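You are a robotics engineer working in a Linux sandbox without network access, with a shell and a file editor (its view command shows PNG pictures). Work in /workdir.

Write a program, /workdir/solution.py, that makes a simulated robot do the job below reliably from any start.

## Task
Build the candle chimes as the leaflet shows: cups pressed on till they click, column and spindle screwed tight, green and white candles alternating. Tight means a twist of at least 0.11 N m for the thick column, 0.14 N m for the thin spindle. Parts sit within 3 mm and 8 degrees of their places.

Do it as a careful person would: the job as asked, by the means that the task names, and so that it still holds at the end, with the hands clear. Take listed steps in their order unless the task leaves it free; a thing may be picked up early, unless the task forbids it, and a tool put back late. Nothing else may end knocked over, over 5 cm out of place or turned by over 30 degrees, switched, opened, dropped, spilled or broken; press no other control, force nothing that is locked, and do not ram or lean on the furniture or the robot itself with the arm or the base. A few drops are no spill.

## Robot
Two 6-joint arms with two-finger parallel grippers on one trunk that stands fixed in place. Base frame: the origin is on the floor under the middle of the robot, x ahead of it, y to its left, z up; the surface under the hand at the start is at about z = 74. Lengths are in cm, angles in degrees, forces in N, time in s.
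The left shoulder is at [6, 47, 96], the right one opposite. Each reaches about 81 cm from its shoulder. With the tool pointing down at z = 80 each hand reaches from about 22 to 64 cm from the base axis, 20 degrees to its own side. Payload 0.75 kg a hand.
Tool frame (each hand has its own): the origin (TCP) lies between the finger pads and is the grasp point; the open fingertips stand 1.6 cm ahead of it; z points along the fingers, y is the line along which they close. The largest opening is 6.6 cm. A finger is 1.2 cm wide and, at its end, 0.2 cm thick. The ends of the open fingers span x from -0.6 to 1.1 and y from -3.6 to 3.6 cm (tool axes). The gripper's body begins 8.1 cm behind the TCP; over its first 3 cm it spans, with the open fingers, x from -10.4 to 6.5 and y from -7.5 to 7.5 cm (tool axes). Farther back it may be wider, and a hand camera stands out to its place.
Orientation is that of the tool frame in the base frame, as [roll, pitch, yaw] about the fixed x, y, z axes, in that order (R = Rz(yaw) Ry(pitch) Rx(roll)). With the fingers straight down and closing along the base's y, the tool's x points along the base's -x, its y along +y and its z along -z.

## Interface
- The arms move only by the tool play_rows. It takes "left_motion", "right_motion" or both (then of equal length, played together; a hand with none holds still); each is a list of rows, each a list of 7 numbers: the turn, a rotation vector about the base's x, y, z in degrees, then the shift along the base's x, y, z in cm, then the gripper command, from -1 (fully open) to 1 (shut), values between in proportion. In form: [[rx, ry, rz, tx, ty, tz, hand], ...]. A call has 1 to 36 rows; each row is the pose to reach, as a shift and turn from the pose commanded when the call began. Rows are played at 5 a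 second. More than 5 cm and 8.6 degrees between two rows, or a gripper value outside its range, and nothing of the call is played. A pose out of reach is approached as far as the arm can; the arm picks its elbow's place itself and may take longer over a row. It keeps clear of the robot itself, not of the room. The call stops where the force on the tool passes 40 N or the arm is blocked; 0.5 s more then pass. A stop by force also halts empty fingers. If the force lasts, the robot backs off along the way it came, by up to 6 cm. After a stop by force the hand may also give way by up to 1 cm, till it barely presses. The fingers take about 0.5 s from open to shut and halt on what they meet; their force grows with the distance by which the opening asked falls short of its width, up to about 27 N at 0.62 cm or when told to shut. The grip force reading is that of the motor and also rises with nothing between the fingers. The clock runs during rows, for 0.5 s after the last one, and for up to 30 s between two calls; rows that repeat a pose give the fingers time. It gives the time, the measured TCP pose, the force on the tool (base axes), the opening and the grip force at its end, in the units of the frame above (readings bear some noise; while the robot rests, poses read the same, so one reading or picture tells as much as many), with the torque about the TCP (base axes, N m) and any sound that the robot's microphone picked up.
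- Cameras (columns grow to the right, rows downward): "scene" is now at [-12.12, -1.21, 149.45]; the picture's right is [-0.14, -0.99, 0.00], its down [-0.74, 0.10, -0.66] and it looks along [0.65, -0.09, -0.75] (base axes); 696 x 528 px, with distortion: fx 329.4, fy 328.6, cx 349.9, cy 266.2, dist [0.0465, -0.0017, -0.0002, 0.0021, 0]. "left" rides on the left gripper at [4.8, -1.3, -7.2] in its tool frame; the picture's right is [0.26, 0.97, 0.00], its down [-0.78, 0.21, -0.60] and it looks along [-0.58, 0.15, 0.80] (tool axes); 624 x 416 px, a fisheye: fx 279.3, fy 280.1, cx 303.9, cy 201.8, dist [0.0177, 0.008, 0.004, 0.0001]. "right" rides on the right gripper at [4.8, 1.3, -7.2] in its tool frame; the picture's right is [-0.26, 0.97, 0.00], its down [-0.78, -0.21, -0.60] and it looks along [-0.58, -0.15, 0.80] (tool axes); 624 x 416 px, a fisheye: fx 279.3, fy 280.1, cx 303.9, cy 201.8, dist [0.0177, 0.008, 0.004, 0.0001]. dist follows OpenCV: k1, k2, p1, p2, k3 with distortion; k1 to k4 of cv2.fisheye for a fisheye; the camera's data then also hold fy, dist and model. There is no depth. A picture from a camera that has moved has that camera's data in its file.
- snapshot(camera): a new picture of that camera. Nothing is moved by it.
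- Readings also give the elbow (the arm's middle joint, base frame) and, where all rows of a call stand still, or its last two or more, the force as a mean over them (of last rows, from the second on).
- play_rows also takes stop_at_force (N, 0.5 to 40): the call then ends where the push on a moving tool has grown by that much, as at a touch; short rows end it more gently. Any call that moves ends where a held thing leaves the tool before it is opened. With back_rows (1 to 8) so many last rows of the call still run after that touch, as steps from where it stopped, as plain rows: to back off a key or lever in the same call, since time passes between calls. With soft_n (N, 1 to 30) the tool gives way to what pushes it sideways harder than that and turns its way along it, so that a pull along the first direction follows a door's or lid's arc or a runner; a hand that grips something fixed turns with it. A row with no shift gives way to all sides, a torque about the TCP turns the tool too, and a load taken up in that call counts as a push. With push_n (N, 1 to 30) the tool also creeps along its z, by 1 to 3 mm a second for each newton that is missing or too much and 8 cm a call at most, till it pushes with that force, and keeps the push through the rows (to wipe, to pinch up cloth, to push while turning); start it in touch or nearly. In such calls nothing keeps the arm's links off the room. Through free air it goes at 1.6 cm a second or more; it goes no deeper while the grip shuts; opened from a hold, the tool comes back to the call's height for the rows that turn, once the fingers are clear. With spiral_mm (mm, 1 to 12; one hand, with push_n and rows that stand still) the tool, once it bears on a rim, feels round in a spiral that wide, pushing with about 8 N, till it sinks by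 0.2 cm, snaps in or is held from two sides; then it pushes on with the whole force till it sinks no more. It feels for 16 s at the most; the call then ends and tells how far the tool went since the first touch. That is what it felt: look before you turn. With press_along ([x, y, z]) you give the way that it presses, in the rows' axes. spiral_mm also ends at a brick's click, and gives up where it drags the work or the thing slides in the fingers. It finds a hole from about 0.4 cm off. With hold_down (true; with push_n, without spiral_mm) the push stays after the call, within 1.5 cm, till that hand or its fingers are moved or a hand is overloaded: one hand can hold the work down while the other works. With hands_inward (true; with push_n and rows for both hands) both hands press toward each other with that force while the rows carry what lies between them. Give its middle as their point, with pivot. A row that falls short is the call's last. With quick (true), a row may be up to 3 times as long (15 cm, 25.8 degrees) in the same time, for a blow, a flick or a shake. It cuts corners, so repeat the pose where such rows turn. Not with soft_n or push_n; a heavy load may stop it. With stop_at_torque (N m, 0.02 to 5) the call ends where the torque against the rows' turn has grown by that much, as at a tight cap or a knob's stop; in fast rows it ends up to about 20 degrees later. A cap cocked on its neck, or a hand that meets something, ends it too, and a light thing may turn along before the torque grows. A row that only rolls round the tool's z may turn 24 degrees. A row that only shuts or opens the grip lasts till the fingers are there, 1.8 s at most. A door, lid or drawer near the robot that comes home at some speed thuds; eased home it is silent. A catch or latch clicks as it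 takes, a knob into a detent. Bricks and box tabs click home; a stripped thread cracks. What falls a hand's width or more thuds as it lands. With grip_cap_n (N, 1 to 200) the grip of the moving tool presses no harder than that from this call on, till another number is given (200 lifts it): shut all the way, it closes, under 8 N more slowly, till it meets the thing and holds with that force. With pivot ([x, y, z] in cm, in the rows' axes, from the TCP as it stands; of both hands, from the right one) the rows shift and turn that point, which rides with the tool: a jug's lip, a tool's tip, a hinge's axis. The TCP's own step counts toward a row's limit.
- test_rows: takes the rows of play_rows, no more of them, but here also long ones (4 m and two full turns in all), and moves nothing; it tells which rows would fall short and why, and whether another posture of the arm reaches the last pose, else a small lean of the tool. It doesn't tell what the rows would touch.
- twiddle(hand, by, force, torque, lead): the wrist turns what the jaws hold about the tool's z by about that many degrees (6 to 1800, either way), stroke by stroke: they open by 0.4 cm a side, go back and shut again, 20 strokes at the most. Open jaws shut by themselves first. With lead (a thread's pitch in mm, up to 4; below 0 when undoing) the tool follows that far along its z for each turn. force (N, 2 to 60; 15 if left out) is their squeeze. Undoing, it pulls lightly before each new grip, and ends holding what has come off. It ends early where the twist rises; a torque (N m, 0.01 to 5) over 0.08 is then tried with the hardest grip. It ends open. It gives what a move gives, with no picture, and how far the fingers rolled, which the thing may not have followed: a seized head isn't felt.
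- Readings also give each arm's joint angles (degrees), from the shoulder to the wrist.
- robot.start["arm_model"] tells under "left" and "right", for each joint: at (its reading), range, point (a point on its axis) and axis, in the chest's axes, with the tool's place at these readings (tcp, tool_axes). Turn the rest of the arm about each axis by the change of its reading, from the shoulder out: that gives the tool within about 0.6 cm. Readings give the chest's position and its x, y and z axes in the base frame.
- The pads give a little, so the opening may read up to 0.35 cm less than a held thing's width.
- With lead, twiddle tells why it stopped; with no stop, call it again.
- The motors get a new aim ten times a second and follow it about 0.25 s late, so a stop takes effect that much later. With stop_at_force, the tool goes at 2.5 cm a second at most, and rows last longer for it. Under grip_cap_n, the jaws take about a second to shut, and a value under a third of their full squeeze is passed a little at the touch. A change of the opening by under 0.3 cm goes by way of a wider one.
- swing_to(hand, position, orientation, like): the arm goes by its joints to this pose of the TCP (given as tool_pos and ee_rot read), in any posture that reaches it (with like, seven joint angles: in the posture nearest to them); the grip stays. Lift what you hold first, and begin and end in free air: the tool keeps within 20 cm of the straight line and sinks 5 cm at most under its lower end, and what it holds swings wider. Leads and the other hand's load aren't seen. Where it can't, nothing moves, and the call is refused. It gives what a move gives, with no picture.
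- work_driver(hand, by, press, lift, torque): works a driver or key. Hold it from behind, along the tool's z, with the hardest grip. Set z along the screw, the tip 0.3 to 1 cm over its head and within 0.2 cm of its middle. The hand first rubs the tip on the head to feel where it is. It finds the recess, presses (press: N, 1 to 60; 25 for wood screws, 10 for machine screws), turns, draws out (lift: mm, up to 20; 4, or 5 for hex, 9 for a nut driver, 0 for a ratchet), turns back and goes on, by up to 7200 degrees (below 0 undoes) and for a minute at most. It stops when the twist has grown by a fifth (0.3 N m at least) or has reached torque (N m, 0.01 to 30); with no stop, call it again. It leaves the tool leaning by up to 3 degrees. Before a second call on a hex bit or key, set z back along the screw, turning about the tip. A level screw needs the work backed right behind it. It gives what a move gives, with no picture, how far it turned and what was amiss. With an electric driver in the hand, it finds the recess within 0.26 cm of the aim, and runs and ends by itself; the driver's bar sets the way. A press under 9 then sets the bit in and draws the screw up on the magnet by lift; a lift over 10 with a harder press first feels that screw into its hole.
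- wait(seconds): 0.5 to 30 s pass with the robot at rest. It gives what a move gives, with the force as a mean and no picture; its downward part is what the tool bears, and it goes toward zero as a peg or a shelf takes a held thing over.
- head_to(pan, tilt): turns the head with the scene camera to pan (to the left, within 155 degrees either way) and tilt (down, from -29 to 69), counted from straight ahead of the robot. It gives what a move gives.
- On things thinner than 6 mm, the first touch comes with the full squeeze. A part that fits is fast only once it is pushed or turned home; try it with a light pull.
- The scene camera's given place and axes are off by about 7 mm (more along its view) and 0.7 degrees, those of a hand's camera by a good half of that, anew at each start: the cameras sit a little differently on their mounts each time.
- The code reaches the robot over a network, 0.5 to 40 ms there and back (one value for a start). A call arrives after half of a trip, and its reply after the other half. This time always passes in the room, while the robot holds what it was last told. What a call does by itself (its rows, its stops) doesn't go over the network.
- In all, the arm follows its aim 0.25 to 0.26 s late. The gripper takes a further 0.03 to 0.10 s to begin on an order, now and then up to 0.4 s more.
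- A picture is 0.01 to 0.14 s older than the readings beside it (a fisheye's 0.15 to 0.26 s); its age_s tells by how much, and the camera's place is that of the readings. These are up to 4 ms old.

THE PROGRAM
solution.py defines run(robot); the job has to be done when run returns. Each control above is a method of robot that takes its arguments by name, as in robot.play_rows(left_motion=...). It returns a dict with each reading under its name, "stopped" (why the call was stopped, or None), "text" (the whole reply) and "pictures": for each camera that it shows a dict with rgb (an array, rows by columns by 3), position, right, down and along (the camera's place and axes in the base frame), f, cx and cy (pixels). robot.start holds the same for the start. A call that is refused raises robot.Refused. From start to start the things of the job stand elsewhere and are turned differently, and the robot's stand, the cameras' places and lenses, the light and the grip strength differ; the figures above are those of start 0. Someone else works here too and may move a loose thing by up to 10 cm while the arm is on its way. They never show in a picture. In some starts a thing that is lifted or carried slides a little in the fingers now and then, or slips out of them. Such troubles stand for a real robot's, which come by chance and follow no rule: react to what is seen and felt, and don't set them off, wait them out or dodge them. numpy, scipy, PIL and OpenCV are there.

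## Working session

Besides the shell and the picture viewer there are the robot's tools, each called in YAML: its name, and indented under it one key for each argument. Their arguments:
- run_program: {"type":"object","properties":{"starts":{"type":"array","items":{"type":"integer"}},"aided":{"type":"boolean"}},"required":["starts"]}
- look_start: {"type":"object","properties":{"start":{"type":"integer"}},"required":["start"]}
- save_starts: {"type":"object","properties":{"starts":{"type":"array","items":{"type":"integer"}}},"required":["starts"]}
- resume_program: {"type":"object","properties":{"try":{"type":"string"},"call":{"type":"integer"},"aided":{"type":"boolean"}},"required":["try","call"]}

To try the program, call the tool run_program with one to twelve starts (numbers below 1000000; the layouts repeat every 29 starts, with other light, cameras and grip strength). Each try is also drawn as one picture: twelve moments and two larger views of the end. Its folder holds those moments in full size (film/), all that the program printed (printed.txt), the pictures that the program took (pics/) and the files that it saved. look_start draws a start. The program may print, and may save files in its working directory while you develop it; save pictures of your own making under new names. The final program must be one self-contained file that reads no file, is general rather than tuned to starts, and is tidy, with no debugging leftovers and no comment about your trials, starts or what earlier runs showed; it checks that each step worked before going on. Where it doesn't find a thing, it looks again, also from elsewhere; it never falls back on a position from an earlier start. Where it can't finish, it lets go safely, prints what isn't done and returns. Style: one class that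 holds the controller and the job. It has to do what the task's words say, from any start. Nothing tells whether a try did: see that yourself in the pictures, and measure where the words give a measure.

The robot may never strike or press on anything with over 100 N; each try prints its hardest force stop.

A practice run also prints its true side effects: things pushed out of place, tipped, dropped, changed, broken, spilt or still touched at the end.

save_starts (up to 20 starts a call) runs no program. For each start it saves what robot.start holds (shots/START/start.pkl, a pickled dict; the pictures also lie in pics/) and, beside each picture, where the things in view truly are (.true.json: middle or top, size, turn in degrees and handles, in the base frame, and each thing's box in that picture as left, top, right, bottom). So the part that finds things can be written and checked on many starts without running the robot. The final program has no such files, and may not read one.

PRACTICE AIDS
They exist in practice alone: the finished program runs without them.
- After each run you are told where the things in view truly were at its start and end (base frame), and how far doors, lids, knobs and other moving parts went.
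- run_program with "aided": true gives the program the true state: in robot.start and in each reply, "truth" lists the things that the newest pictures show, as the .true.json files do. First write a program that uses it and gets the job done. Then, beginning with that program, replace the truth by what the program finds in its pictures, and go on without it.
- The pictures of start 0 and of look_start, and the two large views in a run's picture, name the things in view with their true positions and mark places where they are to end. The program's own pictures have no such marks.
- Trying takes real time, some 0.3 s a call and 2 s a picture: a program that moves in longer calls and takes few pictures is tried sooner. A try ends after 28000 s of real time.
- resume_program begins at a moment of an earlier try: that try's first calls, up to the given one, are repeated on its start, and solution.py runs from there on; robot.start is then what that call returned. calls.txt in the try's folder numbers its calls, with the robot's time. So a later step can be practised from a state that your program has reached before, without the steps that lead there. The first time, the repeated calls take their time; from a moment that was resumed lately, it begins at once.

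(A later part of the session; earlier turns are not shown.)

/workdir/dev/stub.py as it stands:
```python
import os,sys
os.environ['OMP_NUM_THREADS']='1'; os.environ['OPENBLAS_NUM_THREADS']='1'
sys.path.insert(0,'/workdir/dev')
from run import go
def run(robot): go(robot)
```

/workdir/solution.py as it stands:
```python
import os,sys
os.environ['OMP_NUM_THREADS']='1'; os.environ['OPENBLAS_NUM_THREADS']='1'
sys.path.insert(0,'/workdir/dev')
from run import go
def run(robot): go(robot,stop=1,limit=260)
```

run_program:
  starts: [123,134,135,136,137,138,139,140,141,143,147,152]
  aided: true

```text
start 123: the program ran to its end; ended at 126 s after 44 calls; force stops 0; side effects: none; picture: runs/053_start123/film.png
truly, at the start (base frame, cm): chimes foot middle [37.2, 5.0, 75.1], turned -83.0 degrees; green chime candle middle [57.7, 30.4, 77.6], turned -84.0 degrees; white chime candle middle [58.2, 25.4, 77.6], turned -84.0 degrees; green chime candle middle [58.7, 20.5, 77.6], turned -84.0 degrees; white chime candle middle [59.2, 15.5, 77.6], turned -84.0 degrees; bell bar middle [59.5, 1.9, 74.9], turned 68.0 degrees; bell middle [33.6, -34.0, 75.3], turned -4.0 degrees; bell middle [52.3, -2.0, 75.3], turned -123.0 degrees; fan wheel middle [47.0, -31.3, 75.7], turned 156.0 degrees; clover striker middle [47.0, -12.0, 79.0], turned -89.0 degrees; clover striker middle [47.0, -18.1, 79.0], turned -89.0 degrees; candle cup middle [49.9, 10.7, 75.4], turned 101.0 degrees; candle cup middle [29.1, 45.0, 75.4], turned 172.0 degrees; candle cup middle [42.8, 19.5, 75.4], turned -133.0 degrees; candle cup middle [41.3, 46.9, 75.4], turned -10.0 degrees; thick column middle [34.5, 41.6, 77.8], turned 10.0 degrees
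truly, at the end (base frame, cm): chimes foot middle [37.2, 5.0, 75.1], turned -83.0 degrees; green chime candle middle [57.7, 30.4, 77.6], turned -84.0 degrees; white chime candle middle [58.2, 25.4, 77.6], turned -84.0 degrees; green chime candle middle [58.7, 20.5, 77.6], turned -84.0 degrees; white chime candle middle [59.2, 15.5, 77.6], turned -84.0 degrees; bell bar middle [59.5, 1.9, 74.9], turned 68.0 degrees; bell middle [33.6, -34.0, 75.3], turned -4.0 degrees; bell middle [52.3, -2.0, 75.3], turned -123.0 degrees; fan wheel middle [47.0, -31.3, 75.7], turned 156.0 degrees; clover striker middle [47.0, -12.0, 79.0], turned -89.0 degrees; clover striker middle [47.0, -18.1, 79.0], turned -89.0 degrees; candle cup middle [49.9, 10.7, 75.4], turned 101.0 degrees; candle cup middle [29.1, 45.0, 75.4], turned 172.0 degrees; candle cup middle [42.8, 19.5, 75.4], turned -133.0 degrees; candle cup middle [41.3, 46.9, 75.4], turned -10.0 degrees; thick column middle [34.5, 41.6, 77.8], turned 10.0 degrees
44:survey [] cpu 23

start 134: the program ran to its end; ended at 73 s after 26 calls; force stops 0; side effects: none; picture: runs/053_start134/film.png
truly, at the start (base frame, cm): chimes foot middle [33.2, -5.0, 75.1], turned -56.0 degrees; green chime candle middle [41.4, 27.7, 77.6], turned -112.0 degrees; white chime candle middle [39.5, 23.0, 77.6], turned -112.0 degrees; green chime candle middle [37.6, 18.4, 77.6], turned -112.0 degrees; white chime candle middle [35.8, 13.8, 77.6], turned -112.0 degrees; bell bar middle [35.3, -34.7, 76.0], turned 148.0 degrees; bell middle [26.1, -31.4, 75.3], turned -82.0 degrees; bell middle [23.3, -46.2, 75.3], turned -164.0 degrees; fan wheel middle [42.5, -55.1, 75.7], turned 84.0 degrees; clover striker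 middle [49.0, -16.8, 79.0], turned -84.0 degrees; clover striker middle [49.6, -22.8, 79.0], turned -84.0 degrees; candle cup middle [52.5, 26.7, 75.4], turned -18.0 degrees; candle cup middle [50.8, 39.7, 75.4], turned 127.0 degrees; candle cup middle [29.4, 11.6, 75.4], turned 151.0 degrees; candle cup middle [21.3, 12.1, 75.4], turned 22.0 degrees; thick column middle [56.4, 17.0, 77.8], turned -156.0 degrees
truly, at the end (base frame, cm): chimes foot middle [33.2, -5.0, 75.1], turned -56.0 degrees; green chime candle middle [41.4, 27.7, 77.6], turned -112.0 degrees; white chime candle middle [39.5, 23.0, 77.6], turned -112.0 degrees; green chime candle middle [37.6, 18.4, 77.6], turned -112.0 degrees; white chime candle middle [35.8, 13.8, 77.6], turned -112.0 degrees; bell bar middle [35.3, -34.7, 76.0], turned 148.0 degrees; bell middle [26.1, -31.4, 75.3], turned -82.0 degrees; bell middle [23.3, -46.2, 75.3], turned -164.0 degrees; fan wheel middle [42.5, -55.1, 75.7], turned 84.0 degrees; clover striker middle [49.0, -16.8, 79.0], turned -84.0 degrees; clover striker middle [49.6, -22.8, 79.0], turned -84.0 degrees; candle cup middle [52.5, 26.7, 75.4], turned -18.0 degrees; candle cup middle [50.8, 39.7, 75.4], turned 127.0 degrees; candle cup middle [29.4, 11.6, 75.4], turned 151.0 degrees; candle cup middle [21.3, 12.1, 75.4], turned 22.0 degrees; thick column middle [56.4, 17.0, 77.8], turned -156.0 degrees
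26:survey [] cpu 13

start 135: the program ran to its end; ended at 76 s after 25 calls; force stops 0; side effects: none; picture: runs/053_start135/film.png
truly, at the start (base frame, cm): chimes foot middle [57.3, -4.1, 75.1], turned -87.0 degrees; green chime candle middle [67.8, 27.2, 77.6], turned -119.0 degrees; white chime candle middle [65.4, 22.8, 77.6], turned -119.0 degrees; green chime candle middle [63.0, 18.4, 77.6], turned -119.0 degrees; white chime candle middle [60.6, 14.0, 77.6], turned -119.0 degrees; bell bar middle [45.3, -44.6, 74.9], turned 33.0 degrees; bell middle [36.4, -31.7, 75.3], turned 128.0 degrees; bell middle [37.4, -20.6, 75.3], turned 93.0 degrees; fan wheel middle [59.4, -46.7, 75.7], turned 94.0 degrees; clover striker middle [59.7, -23.5, 79.0], turned -66.0 degrees; clover striker middle [62.1, -29.1, 79.0], turned -66.0 degrees; candle cup middle [62.9, 36.8, 75.4], turned 166.0 degrees; candle cup middle [35.9, 17.6, 75.4], turned 116.0 degrees; candle cup middle [44.0, 4.5, 75.4], turned 179.0 degrees; candle cup middle [52.0, 13.1, 75.4], turned -35.0 degrees; thick column middle [51.0, 20.8, 77.8], turned 166.0 degrees
truly, at the end (base frame, cm): chimes foot middle [57.3, -4.1, 75.1], turned -87.0 degrees; green chime candle middle [67.8, 27.2, 77.6], turned -119.0 degrees; white chime candle middle [65.4, 22.8, 77.6], turned -119.0 degrees; green chime candle middle [63.0, 18.4, 77.6], turned -119.0 degrees; white chime candle middle [60.6, 14.0, 77.6], turned -119.0 degrees; bell bar middle [45.3, -44.6, 74.9], turned 33.0 degrees; bell middle [36.4, -31.7, 75.3], turned 128.0 degrees; bell middle [37.4, -20.6, 75.3], turned 93.0 degrees; fan wheel middle [59.4, -46.7, 75.7], turned 94.0 degrees; clover striker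 middle [59.7, -23.5, 79.0], turned -66.0 degrees; clover striker middle [62.1, -29.1, 79.0], turned -66.0 degrees; candle cup middle [62.9, 36.8, 75.4], turned 166.0 degrees; candle cup middle [35.9, 17.6, 75.4], turned 116.0 degrees; candle cup middle [44.0, 4.5, 75.4], turned 179.0 degrees; candle cup middle [52.0, 13.1, 75.4], turned -35.0 degrees; thick column middle [51.0, 20.8, 77.8], turned 166.0 degrees
25:survey [] cpu 15

start 136: the program ran to its end; ended at 92 s after 31 calls; force stops 0; side effects: none; picture: runs/053_start136/film.png
truly, at the start (base frame, cm): chimes foot middle [45.6, 7.4, 75.1], turned -79.0 degrees; green chime candle middle [49.1, 37.3, 77.6], turned -94.0 degrees; white chime candle middle [48.7, 32.3, 77.6], turned -94.0 degrees; green chime candle middle [48.4, 27.4, 77.6], turned -94.0 degrees; white chime candle middle [48.1, 22.4, 77.6], turned -94.0 degrees; bell bar middle [64.2, 5.7, 74.9], turned -143.0 degrees; bell middle [28.1, -4.9, 75.3], turned 62.0 degrees; bell middle [42.9, -35.4, 75.3], turned -124.0 degrees; fan wheel middle [64.6, -33.4, 75.7], turned 109.0 degrees; clover striker middle [53.8, -7.8, 79.0], turned -64.0 degrees; clover striker middle [56.4, -13.3, 79.0], turned -64.0 degrees; candle cup middle [63.3, 44.5, 75.4], turned -47.0 degrees; candle cup middle [37.9, 32.3, 75.4], turned -5.0 degrees; candle cup middle [59.4, 31.7, 75.4], turned -121.0 degrees; candle cup middle [56.1, 25.9, 75.4], turned 124.0 degrees; thick column middle [41.5, 44.1, 77.8], turned 15.0 degrees
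truly, at the end (base frame, cm): chimes foot middle [45.6, 7.4, 75.1], turned -79.0 degrees; green chime candle middle [49.1, 37.3, 77.6], turned -94.0 degrees; white chime candle middle [48.7, 32.3, 77.6], turned -94.0 degrees; green chime candle middle [48.4, 27.4, 77.6], turned -94.0 degrees; white chime candle middle [48.1, 22.4, 77.6], turned -94.0 degrees; bell bar middle [64.2, 5.7, 74.9], turned -143.0 degrees; bell middle [28.1, -4.9, 75.3], turned 62.0 degrees; bell middle [42.9, -35.4, 75.3], turned -124.0 degrees; fan wheel middle [64.6, -33.4, 75.7], turned 109.0 degrees; clover striker middle [53.8, -7.8, 79.0], turned -64.0 degrees; clover striker middle [56.4, -13.3, 79.0], turned -64.0 degrees; candle cup middle [63.3, 44.5, 75.4], turned -47.0 degrees; candle cup middle [37.9, 32.3, 75.4], turned -5.0 degrees; candle cup middle [59.4, 31.7, 75.4], turned -121.0 degrees; candle cup middle [56.1, 25.9, 75.4], turned 124.0 degrees; thick column middle [41.5, 44.1, 77.8], turned 15.0 degrees
31:survey [] cpu 18

start 137: the program ran to its end; ended at 111 s after 36 calls; force stops 0; side effects: none; picture: runs/053_start137/film.png
truly, at the start (base frame, cm): chimes foot middle [44.0, -17.6, 75.1], turned 62.0 degrees; green chime candle middle [42.6, 11.6, 77.6], turned -82.0 degrees; white chime candle middle [43.3, 6.6, 77.6], turned -82.0 degrees; green chime candle middle [44.0, 1.7, 77.6], turned -82.0 degrees; white chime candle middle [44.7, -3.3, 77.6], turned -82.0 degrees; bell bar middle [27.0, -41.9, 75.6], turned 159.0 degrees; bell middle [28.5, -56.6, 75.3], turned -89.0 degrees; bell middle [28.3, -50.1, 75.3], turned -19.0 degrees; fan wheel middle [55.8, -57.2, 75.7], turned -20.0 degrees; clover striker middle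 [50.0, -34.2, 79.0], turned -106.0 degrees; clover striker middle [48.3, -40.1, 79.0], turned -106.0 degrees; candle cup middle [28.8, 23.3, 75.4], turned -95.0 degrees; candle cup middle [53.1, -0.9, 75.4], turned 45.0 degrees; candle cup middle [21.9, -11.6, 75.4], turned 71.0 degrees; candle cup middle [25.8, 4.3, 75.4], turned -91.0 degrees; thick column middle [37.0, 24.6, 77.8], turned -86.0 degrees
truly, at the end (base frame, cm): chimes foot middle [44.0, -17.6, 75.1], turned 62.0 degrees; green chime candle middle [42.6, 11.6, 77.6], turned -82.0 degrees; white chime candle middle [43.3, 6.6, 77.6], turned -82.0 degrees; green chime candle middle [44.0, 1.7, 77.6], turned -82.0 degrees; white chime candle middle [44.7, -3.3, 77.6], turned -82.0 degrees; bell bar middle [27.0, -41.9, 75.6], turned 159.0 degrees; bell middle [28.5, -56.6, 75.3], turned -89.0 degrees; bell middle [28.3, -50.1, 75.3], turned -19.0 degrees; fan wheel middle [55.8, -57.2, 75.7], turned -20.0 degrees; clover striker middle [50.0, -34.2, 79.0], turned -106.0 degrees; clover striker middle [48.3, -40.1, 79.0], turned -106.0 degrees; candle cup middle [28.8, 23.3, 75.4], turned -95.0 degrees; candle cup middle [53.1, -0.9, 75.4], turned 45.0 degrees; candle cup middle [21.9, -11.6, 75.4], turned 71.0 degrees; candle cup middle [25.8, 4.3, 75.4], turned -91.0 degrees; thick column middle [37.0, 24.6, 77.8], turned -86.0 degrees
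36:survey [] cpu 16

start 138: the program ran to its end; ended at 87 s after 31 calls; force stops 0; side effects: none; picture: runs/053_start138/film.png
truly, at the start (base frame, cm): chimes foot middle [48.2, -11.4, 75.1], turned -167.0 degrees; green chime candle middle [46.7, 22.0, 77.6], turned -127.0 degrees; white chime candle middle [43.7, 18.0, 77.6], turned -127.0 degrees; green chime candle middle [40.8, 13.9, 77.6], turned -127.0 degrees; white chime candle middle [37.8, 9.9, 77.6], turned -127.0 degrees; bell bar middle [23.0, -40.5, 74.9], turned 99.0 degrees; bell middle [24.1, -22.3, 75.3], turned -111.0 degrees; bell middle [30.8, -44.9, 75.3], turned -11.0 degrees; fan wheel middle [52.4, -50.5, 75.7], turned -173.0 degrees; clover striker middle [57.3, -27.9, 79.0], turned -106.0 degrees; clover striker middle [55.5, -33.8, 79.0], turned -106.0 degrees; candle cup middle [32.7, -0.5, 75.4], turned 122.0 degrees; candle cup middle [62.2, 27.4, 75.4], turned 113.0 degrees; candle cup middle [52.2, 21.0, 75.4], turned -96.0 degrees; candle cup middle [30.9, 22.1, 75.4], turned 41.0 degrees; thick column middle [27.7, 14.7, 77.8], turned -34.0 degrees
truly, at the end (base frame, cm): chimes foot middle [48.2, -11.4, 75.1], turned -167.0 degrees; green chime candle middle [46.7, 22.0, 77.6], turned -127.0 degrees; white chime candle middle [43.7, 18.0, 77.6], turned -127.0 degrees; green chime candle middle [40.8, 13.9, 77.6], turned -127.0 degrees; white chime candle middle [37.8, 9.9, 77.6], turned -127.0 degrees; bell bar middle [23.0, -40.5, 74.9], turned 99.0 degrees; bell middle [24.1, -22.3, 75.3], turned -111.0 degrees; bell middle [30.8, -44.9, 75.3], turned -11.0 degrees; fan wheel middle [52.4, -50.5, 75.7], turned -173.0 degrees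; clover striker middle [57.3, -27.9, 79.0], turned -106.0 degrees; clover striker middle [55.5, -33.8, 79.0], turned -106.0 degrees; candle cup middle [32.7, -0.5, 75.4], turned 122.0 degrees; candle cup middle [62.2, 27.4, 75.4], turned 113.0 degrees; candle cup middle [52.2, 21.0, 75.4], turned -96.0 degrees; candle cup middle [30.9, 22.1, 75.4], turned 41.0 degrees; thick column middle [27.7, 14.7, 77.8], turned -34.0 degrees
31:survey [] cpu 14

start 139: the program ran to its end; ended at 117 s after 42 calls; force stops 0; side effects: none; picture: runs/053_start139/film.png
truly, at the start (base frame, cm): chimes foot middle [25.4, 19.8, 75.1], turned -27.0 degrees; green chime candle middle [50.0, 38.1, 77.6], turned -81.0 degrees; white chime candle middle [50.8, 33.2, 77.6], turned -81.0 degrees; green chime candle middle [51.6, 28.3, 77.6], turned -81.0 degrees; white chime candle middle [52.4, 23.3, 77.6], turned -81.0 degrees; bell bar middle [27.8, -7.7, 74.9], turned 5.0 degrees; bell middle [22.3, -34.5, 75.3], turned 53.0 degrees; bell middle [31.6, -29.0, 75.3], turned 30.0 degrees; fan wheel middle [49.8, -33.9, 75.7], turned -163.0 degrees; clover striker middle [49.0, -5.2, 79.0], turned -72.0 degrees; clover striker middle [50.7, -11.0, 79.0], turned -72.0 degrees; candle cup middle [27.1, 3.0, 75.4], turned 169.0 degrees; candle cup middle [44.0, 36.6, 75.4], turned 149.0 degrees; candle cup middle [24.8, 41.9, 75.4], turned -96.0 degrees; candle cup middle [42.9, 21.3, 75.4], turned -47.0 degrees; thick column middle [21.9, 35.0, 77.8], turned 45.0 degrees
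truly, at the end (base frame, cm): chimes foot middle [25.4, 19.8, 75.1], turned -27.0 degrees; green chime candle middle [50.0, 38.1, 77.6], turned -81.0 degrees; white chime candle middle [50.8, 33.2, 77.6], turned -81.0 degrees; green chime candle middle [51.6, 28.3, 77.6], turned -81.0 degrees; white chime candle middle [52.4, 23.3, 77.6], turned -81.0 degrees; bell bar middle [27.8, -7.7, 74.9], turned 5.0 degrees; bell middle [22.3, -34.5, 75.3], turned 53.0 degrees; bell middle [31.6, -29.0, 75.3], turned 30.0 degrees; fan wheel middle [49.8, -33.9, 75.7], turned -163.0 degrees; clover striker middle [49.0, -5.2, 79.0], turned -72.0 degrees; clover striker middle [50.7, -11.0, 79.0], turned -72.0 degrees; candle cup middle [27.1, 3.0, 75.4], turned 169.0 degrees; candle cup middle [44.0, 36.6, 75.4], turned 149.0 degrees; candle cup middle [24.8, 41.9, 75.4], turned -96.0 degrees; candle cup middle [42.9, 21.3, 75.4], turned -47.0 degrees; thick column middle [21.9, 35.0, 77.8], turned 45.0 degrees
42:survey [] cpu 20

start 140: the program ran to its end; ended at 84 s after 29 calls; force stops 0; side effects: none; picture: runs/053_start140/film.png
truly, at the start (base frame, cm): chimes foot middle [52.1, 3.0, 75.1], turned 167.0 degrees; green chime candle middle [55.2, 30.9, 77.6], turned -91.0 degrees; white chime candle middle [55.2, 25.9, 77.6], turned -91.0 degrees; green chime candle middle [55.1, 20.9, 77.6], turned -91.0 degrees; white chime candle middle [55.0, 15.9, 77.6], turned -91.0 degrees; bell bar middle [62.8, -34.6, 74.9], turned -47.0 degrees; bell middle [35.3, -15.6, 75.3], turned 164.0 degrees; bell middle [36.7, -7.3, 75.3], turned 63.0 degrees; fan wheel middle [47.8, -43.9, 75.7], turned -64.0 degrees; clover striker middle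 [51.7, -20.1, 79.0], turned -54.0 degrees; clover striker middle [55.3, -25.0, 79.0], turned -54.0 degrees; candle cup middle [44.8, 17.2, 75.4], turned -120.0 degrees; candle cup middle [38.3, 28.9, 75.4], turned -69.0 degrees; candle cup middle [35.1, 22.8, 75.4], turned -84.0 degrees; candle cup middle [34.6, 7.6, 75.4], turned 36.0 degrees; thick column middle [58.1, 38.0, 77.8], turned 71.0 degrees
truly, at the end (base frame, cm): chimes foot middle [52.1, 3.0, 75.1], turned 167.0 degrees; green chime candle middle [55.2, 30.9, 77.6], turned -91.0 degrees; white chime candle middle [55.2, 25.9, 77.6], turned -91.0 degrees; green chime candle middle [55.1, 20.9, 77.6], turned -91.0 degrees; white chime candle middle [55.0, 15.9, 77.6], turned -91.0 degrees; bell bar middle [62.8, -34.6, 74.9], turned -47.0 degrees; bell middle [35.3, -15.6, 75.3], turned 164.0 degrees; bell middle [36.7, -7.3, 75.3], turned 63.0 degrees; fan wheel middle [47.8, -43.9, 75.7], turned -64.0 degrees; clover striker middle [51.7, -20.1, 79.0], turned -54.0 degrees; clover striker middle [55.3, -25.0, 79.0], turned -54.0 degrees; candle cup middle [44.8, 17.2, 75.4], turned -120.0 degrees; candle cup middle [38.3, 28.9, 75.4], turned -69.0 degrees; candle cup middle [35.1, 22.8, 75.4], turned -84.0 degrees; candle cup middle [34.6, 7.6, 75.4], turned 36.0 degrees; thick column middle [58.1, 38.0, 77.8], turned 71.0 degrees
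29:survey [] cpu 17

start 141: the program ran to its end; ended at 84 s after 27 calls; force stops 0; side effects: none; picture: runs/053_start141/film.png
truly, at the start (base frame, cm): chimes foot middle [57.4, -3.3, 75.1], turned -26.0 degrees; green chime candle middle [47.3, 27.1, 77.6], turned -89.0 degrees; white chime candle middle [47.4, 22.1, 77.6], turned -89.0 degrees; green chime candle middle [47.5, 17.1, 77.6], turned -89.0 degrees; white chime candle middle [47.6, 12.1, 77.6], turned -89.0 degrees; bell bar middle [34.9, -4.1, 74.9], turned -44.0 degrees; bell middle [38.9, -28.5, 75.3], turned -129.0 degrees; bell middle [56.3, -25.3, 75.3], turned 23.0 degrees; fan wheel middle [60.4, -47.5, 75.7], turned -180.0 degrees; clover striker middle [62.4, -19.4, 79.0], turned -82.0 degrees; clover striker middle [63.2, -25.5, 79.0], turned -82.0 degrees; candle cup middle [53.9, 31.5, 75.4], turned 47.0 degrees; candle cup middle [43.5, 36.6, 75.4], turned -118.0 degrees; candle cup middle [58.7, 11.2, 75.4], turned 95.0 degrees; candle cup middle [61.9, 43.8, 75.4], turned 0.0 degrees; thick column middle [34.7, 3.8, 77.8], turned -10.0 degrees
truly, at the end (base frame, cm): chimes foot middle [57.4, -3.3, 75.1], turned -26.0 degrees; green chime candle middle [47.3, 27.1, 77.6], turned -89.0 degrees; white chime candle middle [47.4, 22.1, 77.6], turned -89.0 degrees; green chime candle middle [47.5, 17.1, 77.6], turned -89.0 degrees; white chime candle middle [47.6, 12.1, 77.6], turned -89.0 degrees; bell bar middle [34.9, -4.1, 74.9], turned -44.0 degrees; bell middle [38.9, -28.5, 75.3], turned -129.0 degrees; bell middle [56.3, -25.3, 75.3], turned 23.0 degrees; fan wheel middle [60.4, -47.5, 75.7], turned -180.0 degrees; clover striker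 middle [62.4, -19.4, 79.0], turned -82.0 degrees; clover striker middle [63.2, -25.5, 79.0], turned -82.0 degrees; candle cup middle [53.9, 31.5, 75.4], turned 47.0 degrees; candle cup middle [43.5, 36.6, 75.4], turned -118.0 degrees; candle cup middle [58.7, 11.2, 75.4], turned 95.0 degrees; candle cup middle [61.9, 43.8, 75.4], turned 0.0 degrees; thick column middle [34.7, 3.8, 77.8], turned -10.0 degrees
27:survey [] cpu 19

start 143: the program ran to its end; ended at 91 s after 31 calls; force stops 0; side effects: none; picture: runs/053_start143/film.png
truly, at the start (base frame, cm): chimes foot middle [55.1, 3.7, 75.1], turned 149.0 degrees; green chime candle middle [52.7, 42.1, 77.6], turned -81.0 degrees; white chime candle middle [53.4, 37.2, 77.6], turned -81.0 degrees; green chime candle middle [54.2, 32.2, 77.6], turned -81.0 degrees; white chime candle middle [54.9, 27.3, 77.6], turned -81.0 degrees; bell bar middle [54.9, -27.6, 74.9], turned 150.0 degrees; bell middle [34.1, -27.7, 75.3], turned -6.0 degrees; bell middle [35.6, -7.7, 75.3], turned 23.0 degrees; fan wheel middle [42.1, -42.3, 75.7], turned 165.0 degrees; clover striker middle [57.3, -14.5, 79.0], turned -86.0 degrees; clover striker middle [57.7, -20.5, 79.0], turned -86.0 degrees; candle cup middle [33.9, 39.1, 75.4], turned -11.0 degrees; candle cup middle [25.6, 7.8, 75.4], turned 170.0 degrees; candle cup middle [32.7, 5.1, 75.4], turned 123.0 degrees; candle cup middle [74.5, 29.3, 75.4], turned 47.0 degrees; thick column middle [46.4, 20.2, 77.8], turned -140.0 degrees
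truly, at the end (base frame, cm): chimes foot middle [55.1, 3.7, 75.1], turned 149.0 degrees; green chime candle middle [52.7, 42.1, 77.6], turned -81.0 degrees; white chime candle middle [53.4, 37.2, 77.6], turned -81.0 degrees; green chime candle middle [54.2, 32.2, 77.6], turned -81.0 degrees; white chime candle middle [54.9, 27.3, 77.6], turned -81.0 degrees; bell bar middle [54.9, -27.6, 74.9], turned 150.0 degrees; bell middle [34.1, -27.7, 75.3], turned -6.0 degrees; bell middle [35.6, -7.7, 75.3], turned 23.0 degrees; fan wheel middle [42.1, -42.3, 75.7], turned 165.0 degrees; clover striker middle [57.3, -14.5, 79.0], turned -86.0 degrees; clover striker middle [57.7, -20.5, 79.0], turned -86.0 degrees; candle cup middle [33.9, 39.1, 75.4], turned -11.0 degrees; candle cup middle [25.6, 7.8, 75.4], turned 170.0 degrees; candle cup middle [32.7, 5.1, 75.4], turned 123.0 degrees; candle cup middle [74.5, 29.3, 75.4], turned 47.0 degrees; thick column middle [46.4, 20.2, 77.8], turned -140.0 degrees
31:survey [] cpu 20

start 147: the program ran to its end; ended at 78 s after 26 calls; force stops 0; side effects: none; picture: runs/053_start147/film.png
truly, at the start (base frame, cm): chimes foot middle [38.1, -11.7, 75.1], turned 110.0 degrees; green chime candle middle [43.5, 17.1, 77.6], turned -98.0 degrees; white chime candle middle [42.8, 12.2, 77.6], turned -98.0 degrees; green chime candle middle [42.1, 7.2, 77.6], turned -98.0 degrees; white chime candle middle [41.5, 2.3, 77.6], turned -98.0 degrees; bell bar middle [35.0, -27.6, 76.0], turned -20.0 degrees; bell middle [51.6, -17.6, 75.3], turned -87.0 degrees; bell middle [51.6, -27.0, 75.3], turned 103.0 degrees; fan wheel middle [46.9, -53.2, 75.7], turned 133.0 degrees; clover striker middle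 [45.6, -27.9, 79.0], turned -91.0 degrees; clover striker middle [45.4, -33.9, 79.0], turned -91.0 degrees; candle cup middle [33.0, 14.3, 75.4], turned -130.0 degrees; candle cup middle [22.9, 5.3, 75.4], turned -133.0 degrees; candle cup middle [21.2, -4.8, 75.4], turned -110.0 degrees; candle cup middle [51.5, 7.9, 75.4], turned -64.0 degrees; thick column middle [58.1, 23.5, 77.8], turned 0.0 degrees
truly, at the end (base frame, cm): chimes foot middle [38.1, -11.7, 75.1], turned 110.0 degrees; green chime candle middle [43.5, 17.1, 77.6], turned -98.0 degrees; white chime candle middle [42.8, 12.2, 77.6], turned -98.0 degrees; green chime candle middle [42.1, 7.2, 77.6], turned -98.0 degrees; white chime candle middle [41.5, 2.3, 77.6], turned -98.0 degrees; bell bar middle [35.0, -27.6, 76.0], turned -20.0 degrees; bell middle [51.6, -17.6, 75.3], turned -87.0 degrees; bell middle [51.6, -27.0, 75.3], turned 103.0 degrees; fan wheel middle [46.9, -53.2, 75.7], turned 133.0 degrees; clover striker middle [45.6, -27.9, 79.0], turned -91.0 degrees; clover striker middle [45.4, -33.9, 79.0], turned -91.0 degrees; candle cup middle [33.0, 14.3, 75.4], turned -130.0 degrees; candle cup middle [22.9, 5.3, 75.4], turned -133.0 degrees; candle cup middle [21.2, -4.8, 75.4], turned -110.0 degrees; candle cup middle [51.5, 7.9, 75.4], turned -64.0 degrees; thick column middle [58.1, 23.5, 77.8], turned 0.0 degrees
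26:survey [] cpu 15

start 152: the program ran to its end; ended at 80 s after 25 calls; force stops 0; side effects: none; picture: runs/053_start152/film.png
truly, at the start (base frame, cm): chimes foot middle [37.2, 5.0, 75.1], turned -83.0 degrees; green chime candle middle [57.7, 30.4, 77.6], turned -84.0 degrees; white chime candle middle [58.2, 25.4, 77.6], turned -84.0 degrees; green chime candle middle [58.7, 20.5, 77.6], turned -84.0 degrees; white chime candle middle [59.2, 15.5, 77.6], turned -84.0 degrees; bell bar middle [59.5, 1.9, 74.9], turned 68.0 degrees; bell middle [33.6, -34.0, 75.3], turned -4.0 degrees; bell middle [52.3, -2.0, 75.3], turned -123.0 degrees; fan wheel middle [47.0, -31.3, 75.7], turned 156.0 degrees; clover striker middle [47.0, -12.0, 79.0], turned -89.0 degrees; clover striker middle [47.0, -18.1, 79.0], turned -89.0 degrees; candle cup middle [49.9, 10.7, 75.4], turned 101.0 degrees; candle cup middle [29.1, 45.0, 75.4], turned 172.0 degrees; candle cup middle [42.8, 19.5, 75.4], turned -133.0 degrees; candle cup middle [41.3, 46.9, 75.4], turned -10.0 degrees; thick column middle [34.5, 41.6, 77.8], turned 10.0 degrees
truly, at the end (base frame, cm): chimes foot middle [37.2, 5.0, 75.1], turned -83.0 degrees; green chime candle middle [57.7, 30.4, 77.6], turned -84.0 degrees; white chime candle middle [58.2, 25.4, 77.6], turned -84.0 degrees; green chime candle middle [58.7, 20.5, 77.6], turned -84.0 degrees; white chime candle middle [59.2, 15.5, 77.6], turned -84.0 degrees; bell bar middle [59.5, 1.9, 74.9], turned 68.0 degrees; bell middle [33.6, -34.0, 75.3], turned -4.0 degrees; bell middle [52.3, -2.0, 75.3], turned -123.0 degrees; fan wheel middle [47.0, -31.3, 75.7], turned 156.0 degrees; clover striker middle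 [47.0, -12.0, 79.0], turned -89.0 degrees; clover striker middle [47.0, -18.1, 79.0], turned -89.0 degrees; candle cup middle [49.9, 10.7, 75.4], turned 101.0 degrees; candle cup middle [29.1, 45.0, 75.4], turned 172.0 degrees; candle cup middle [42.8, 19.5, 75.4], turned -133.0 degrees; candle cup middle [41.3, 46.9, 75.4], turned -10.0 degrees; thick column middle [34.5, 41.6, 77.8], turned 10.0 degrees
25:survey [] cpu 16
```

```bash
cd /workdir; cp dev/stub.py solution.py; df -h /workdir | tail -1; du -sh runs
```

```text
/dev/vda        252G   14G   68G  17% /
12G	runs
```

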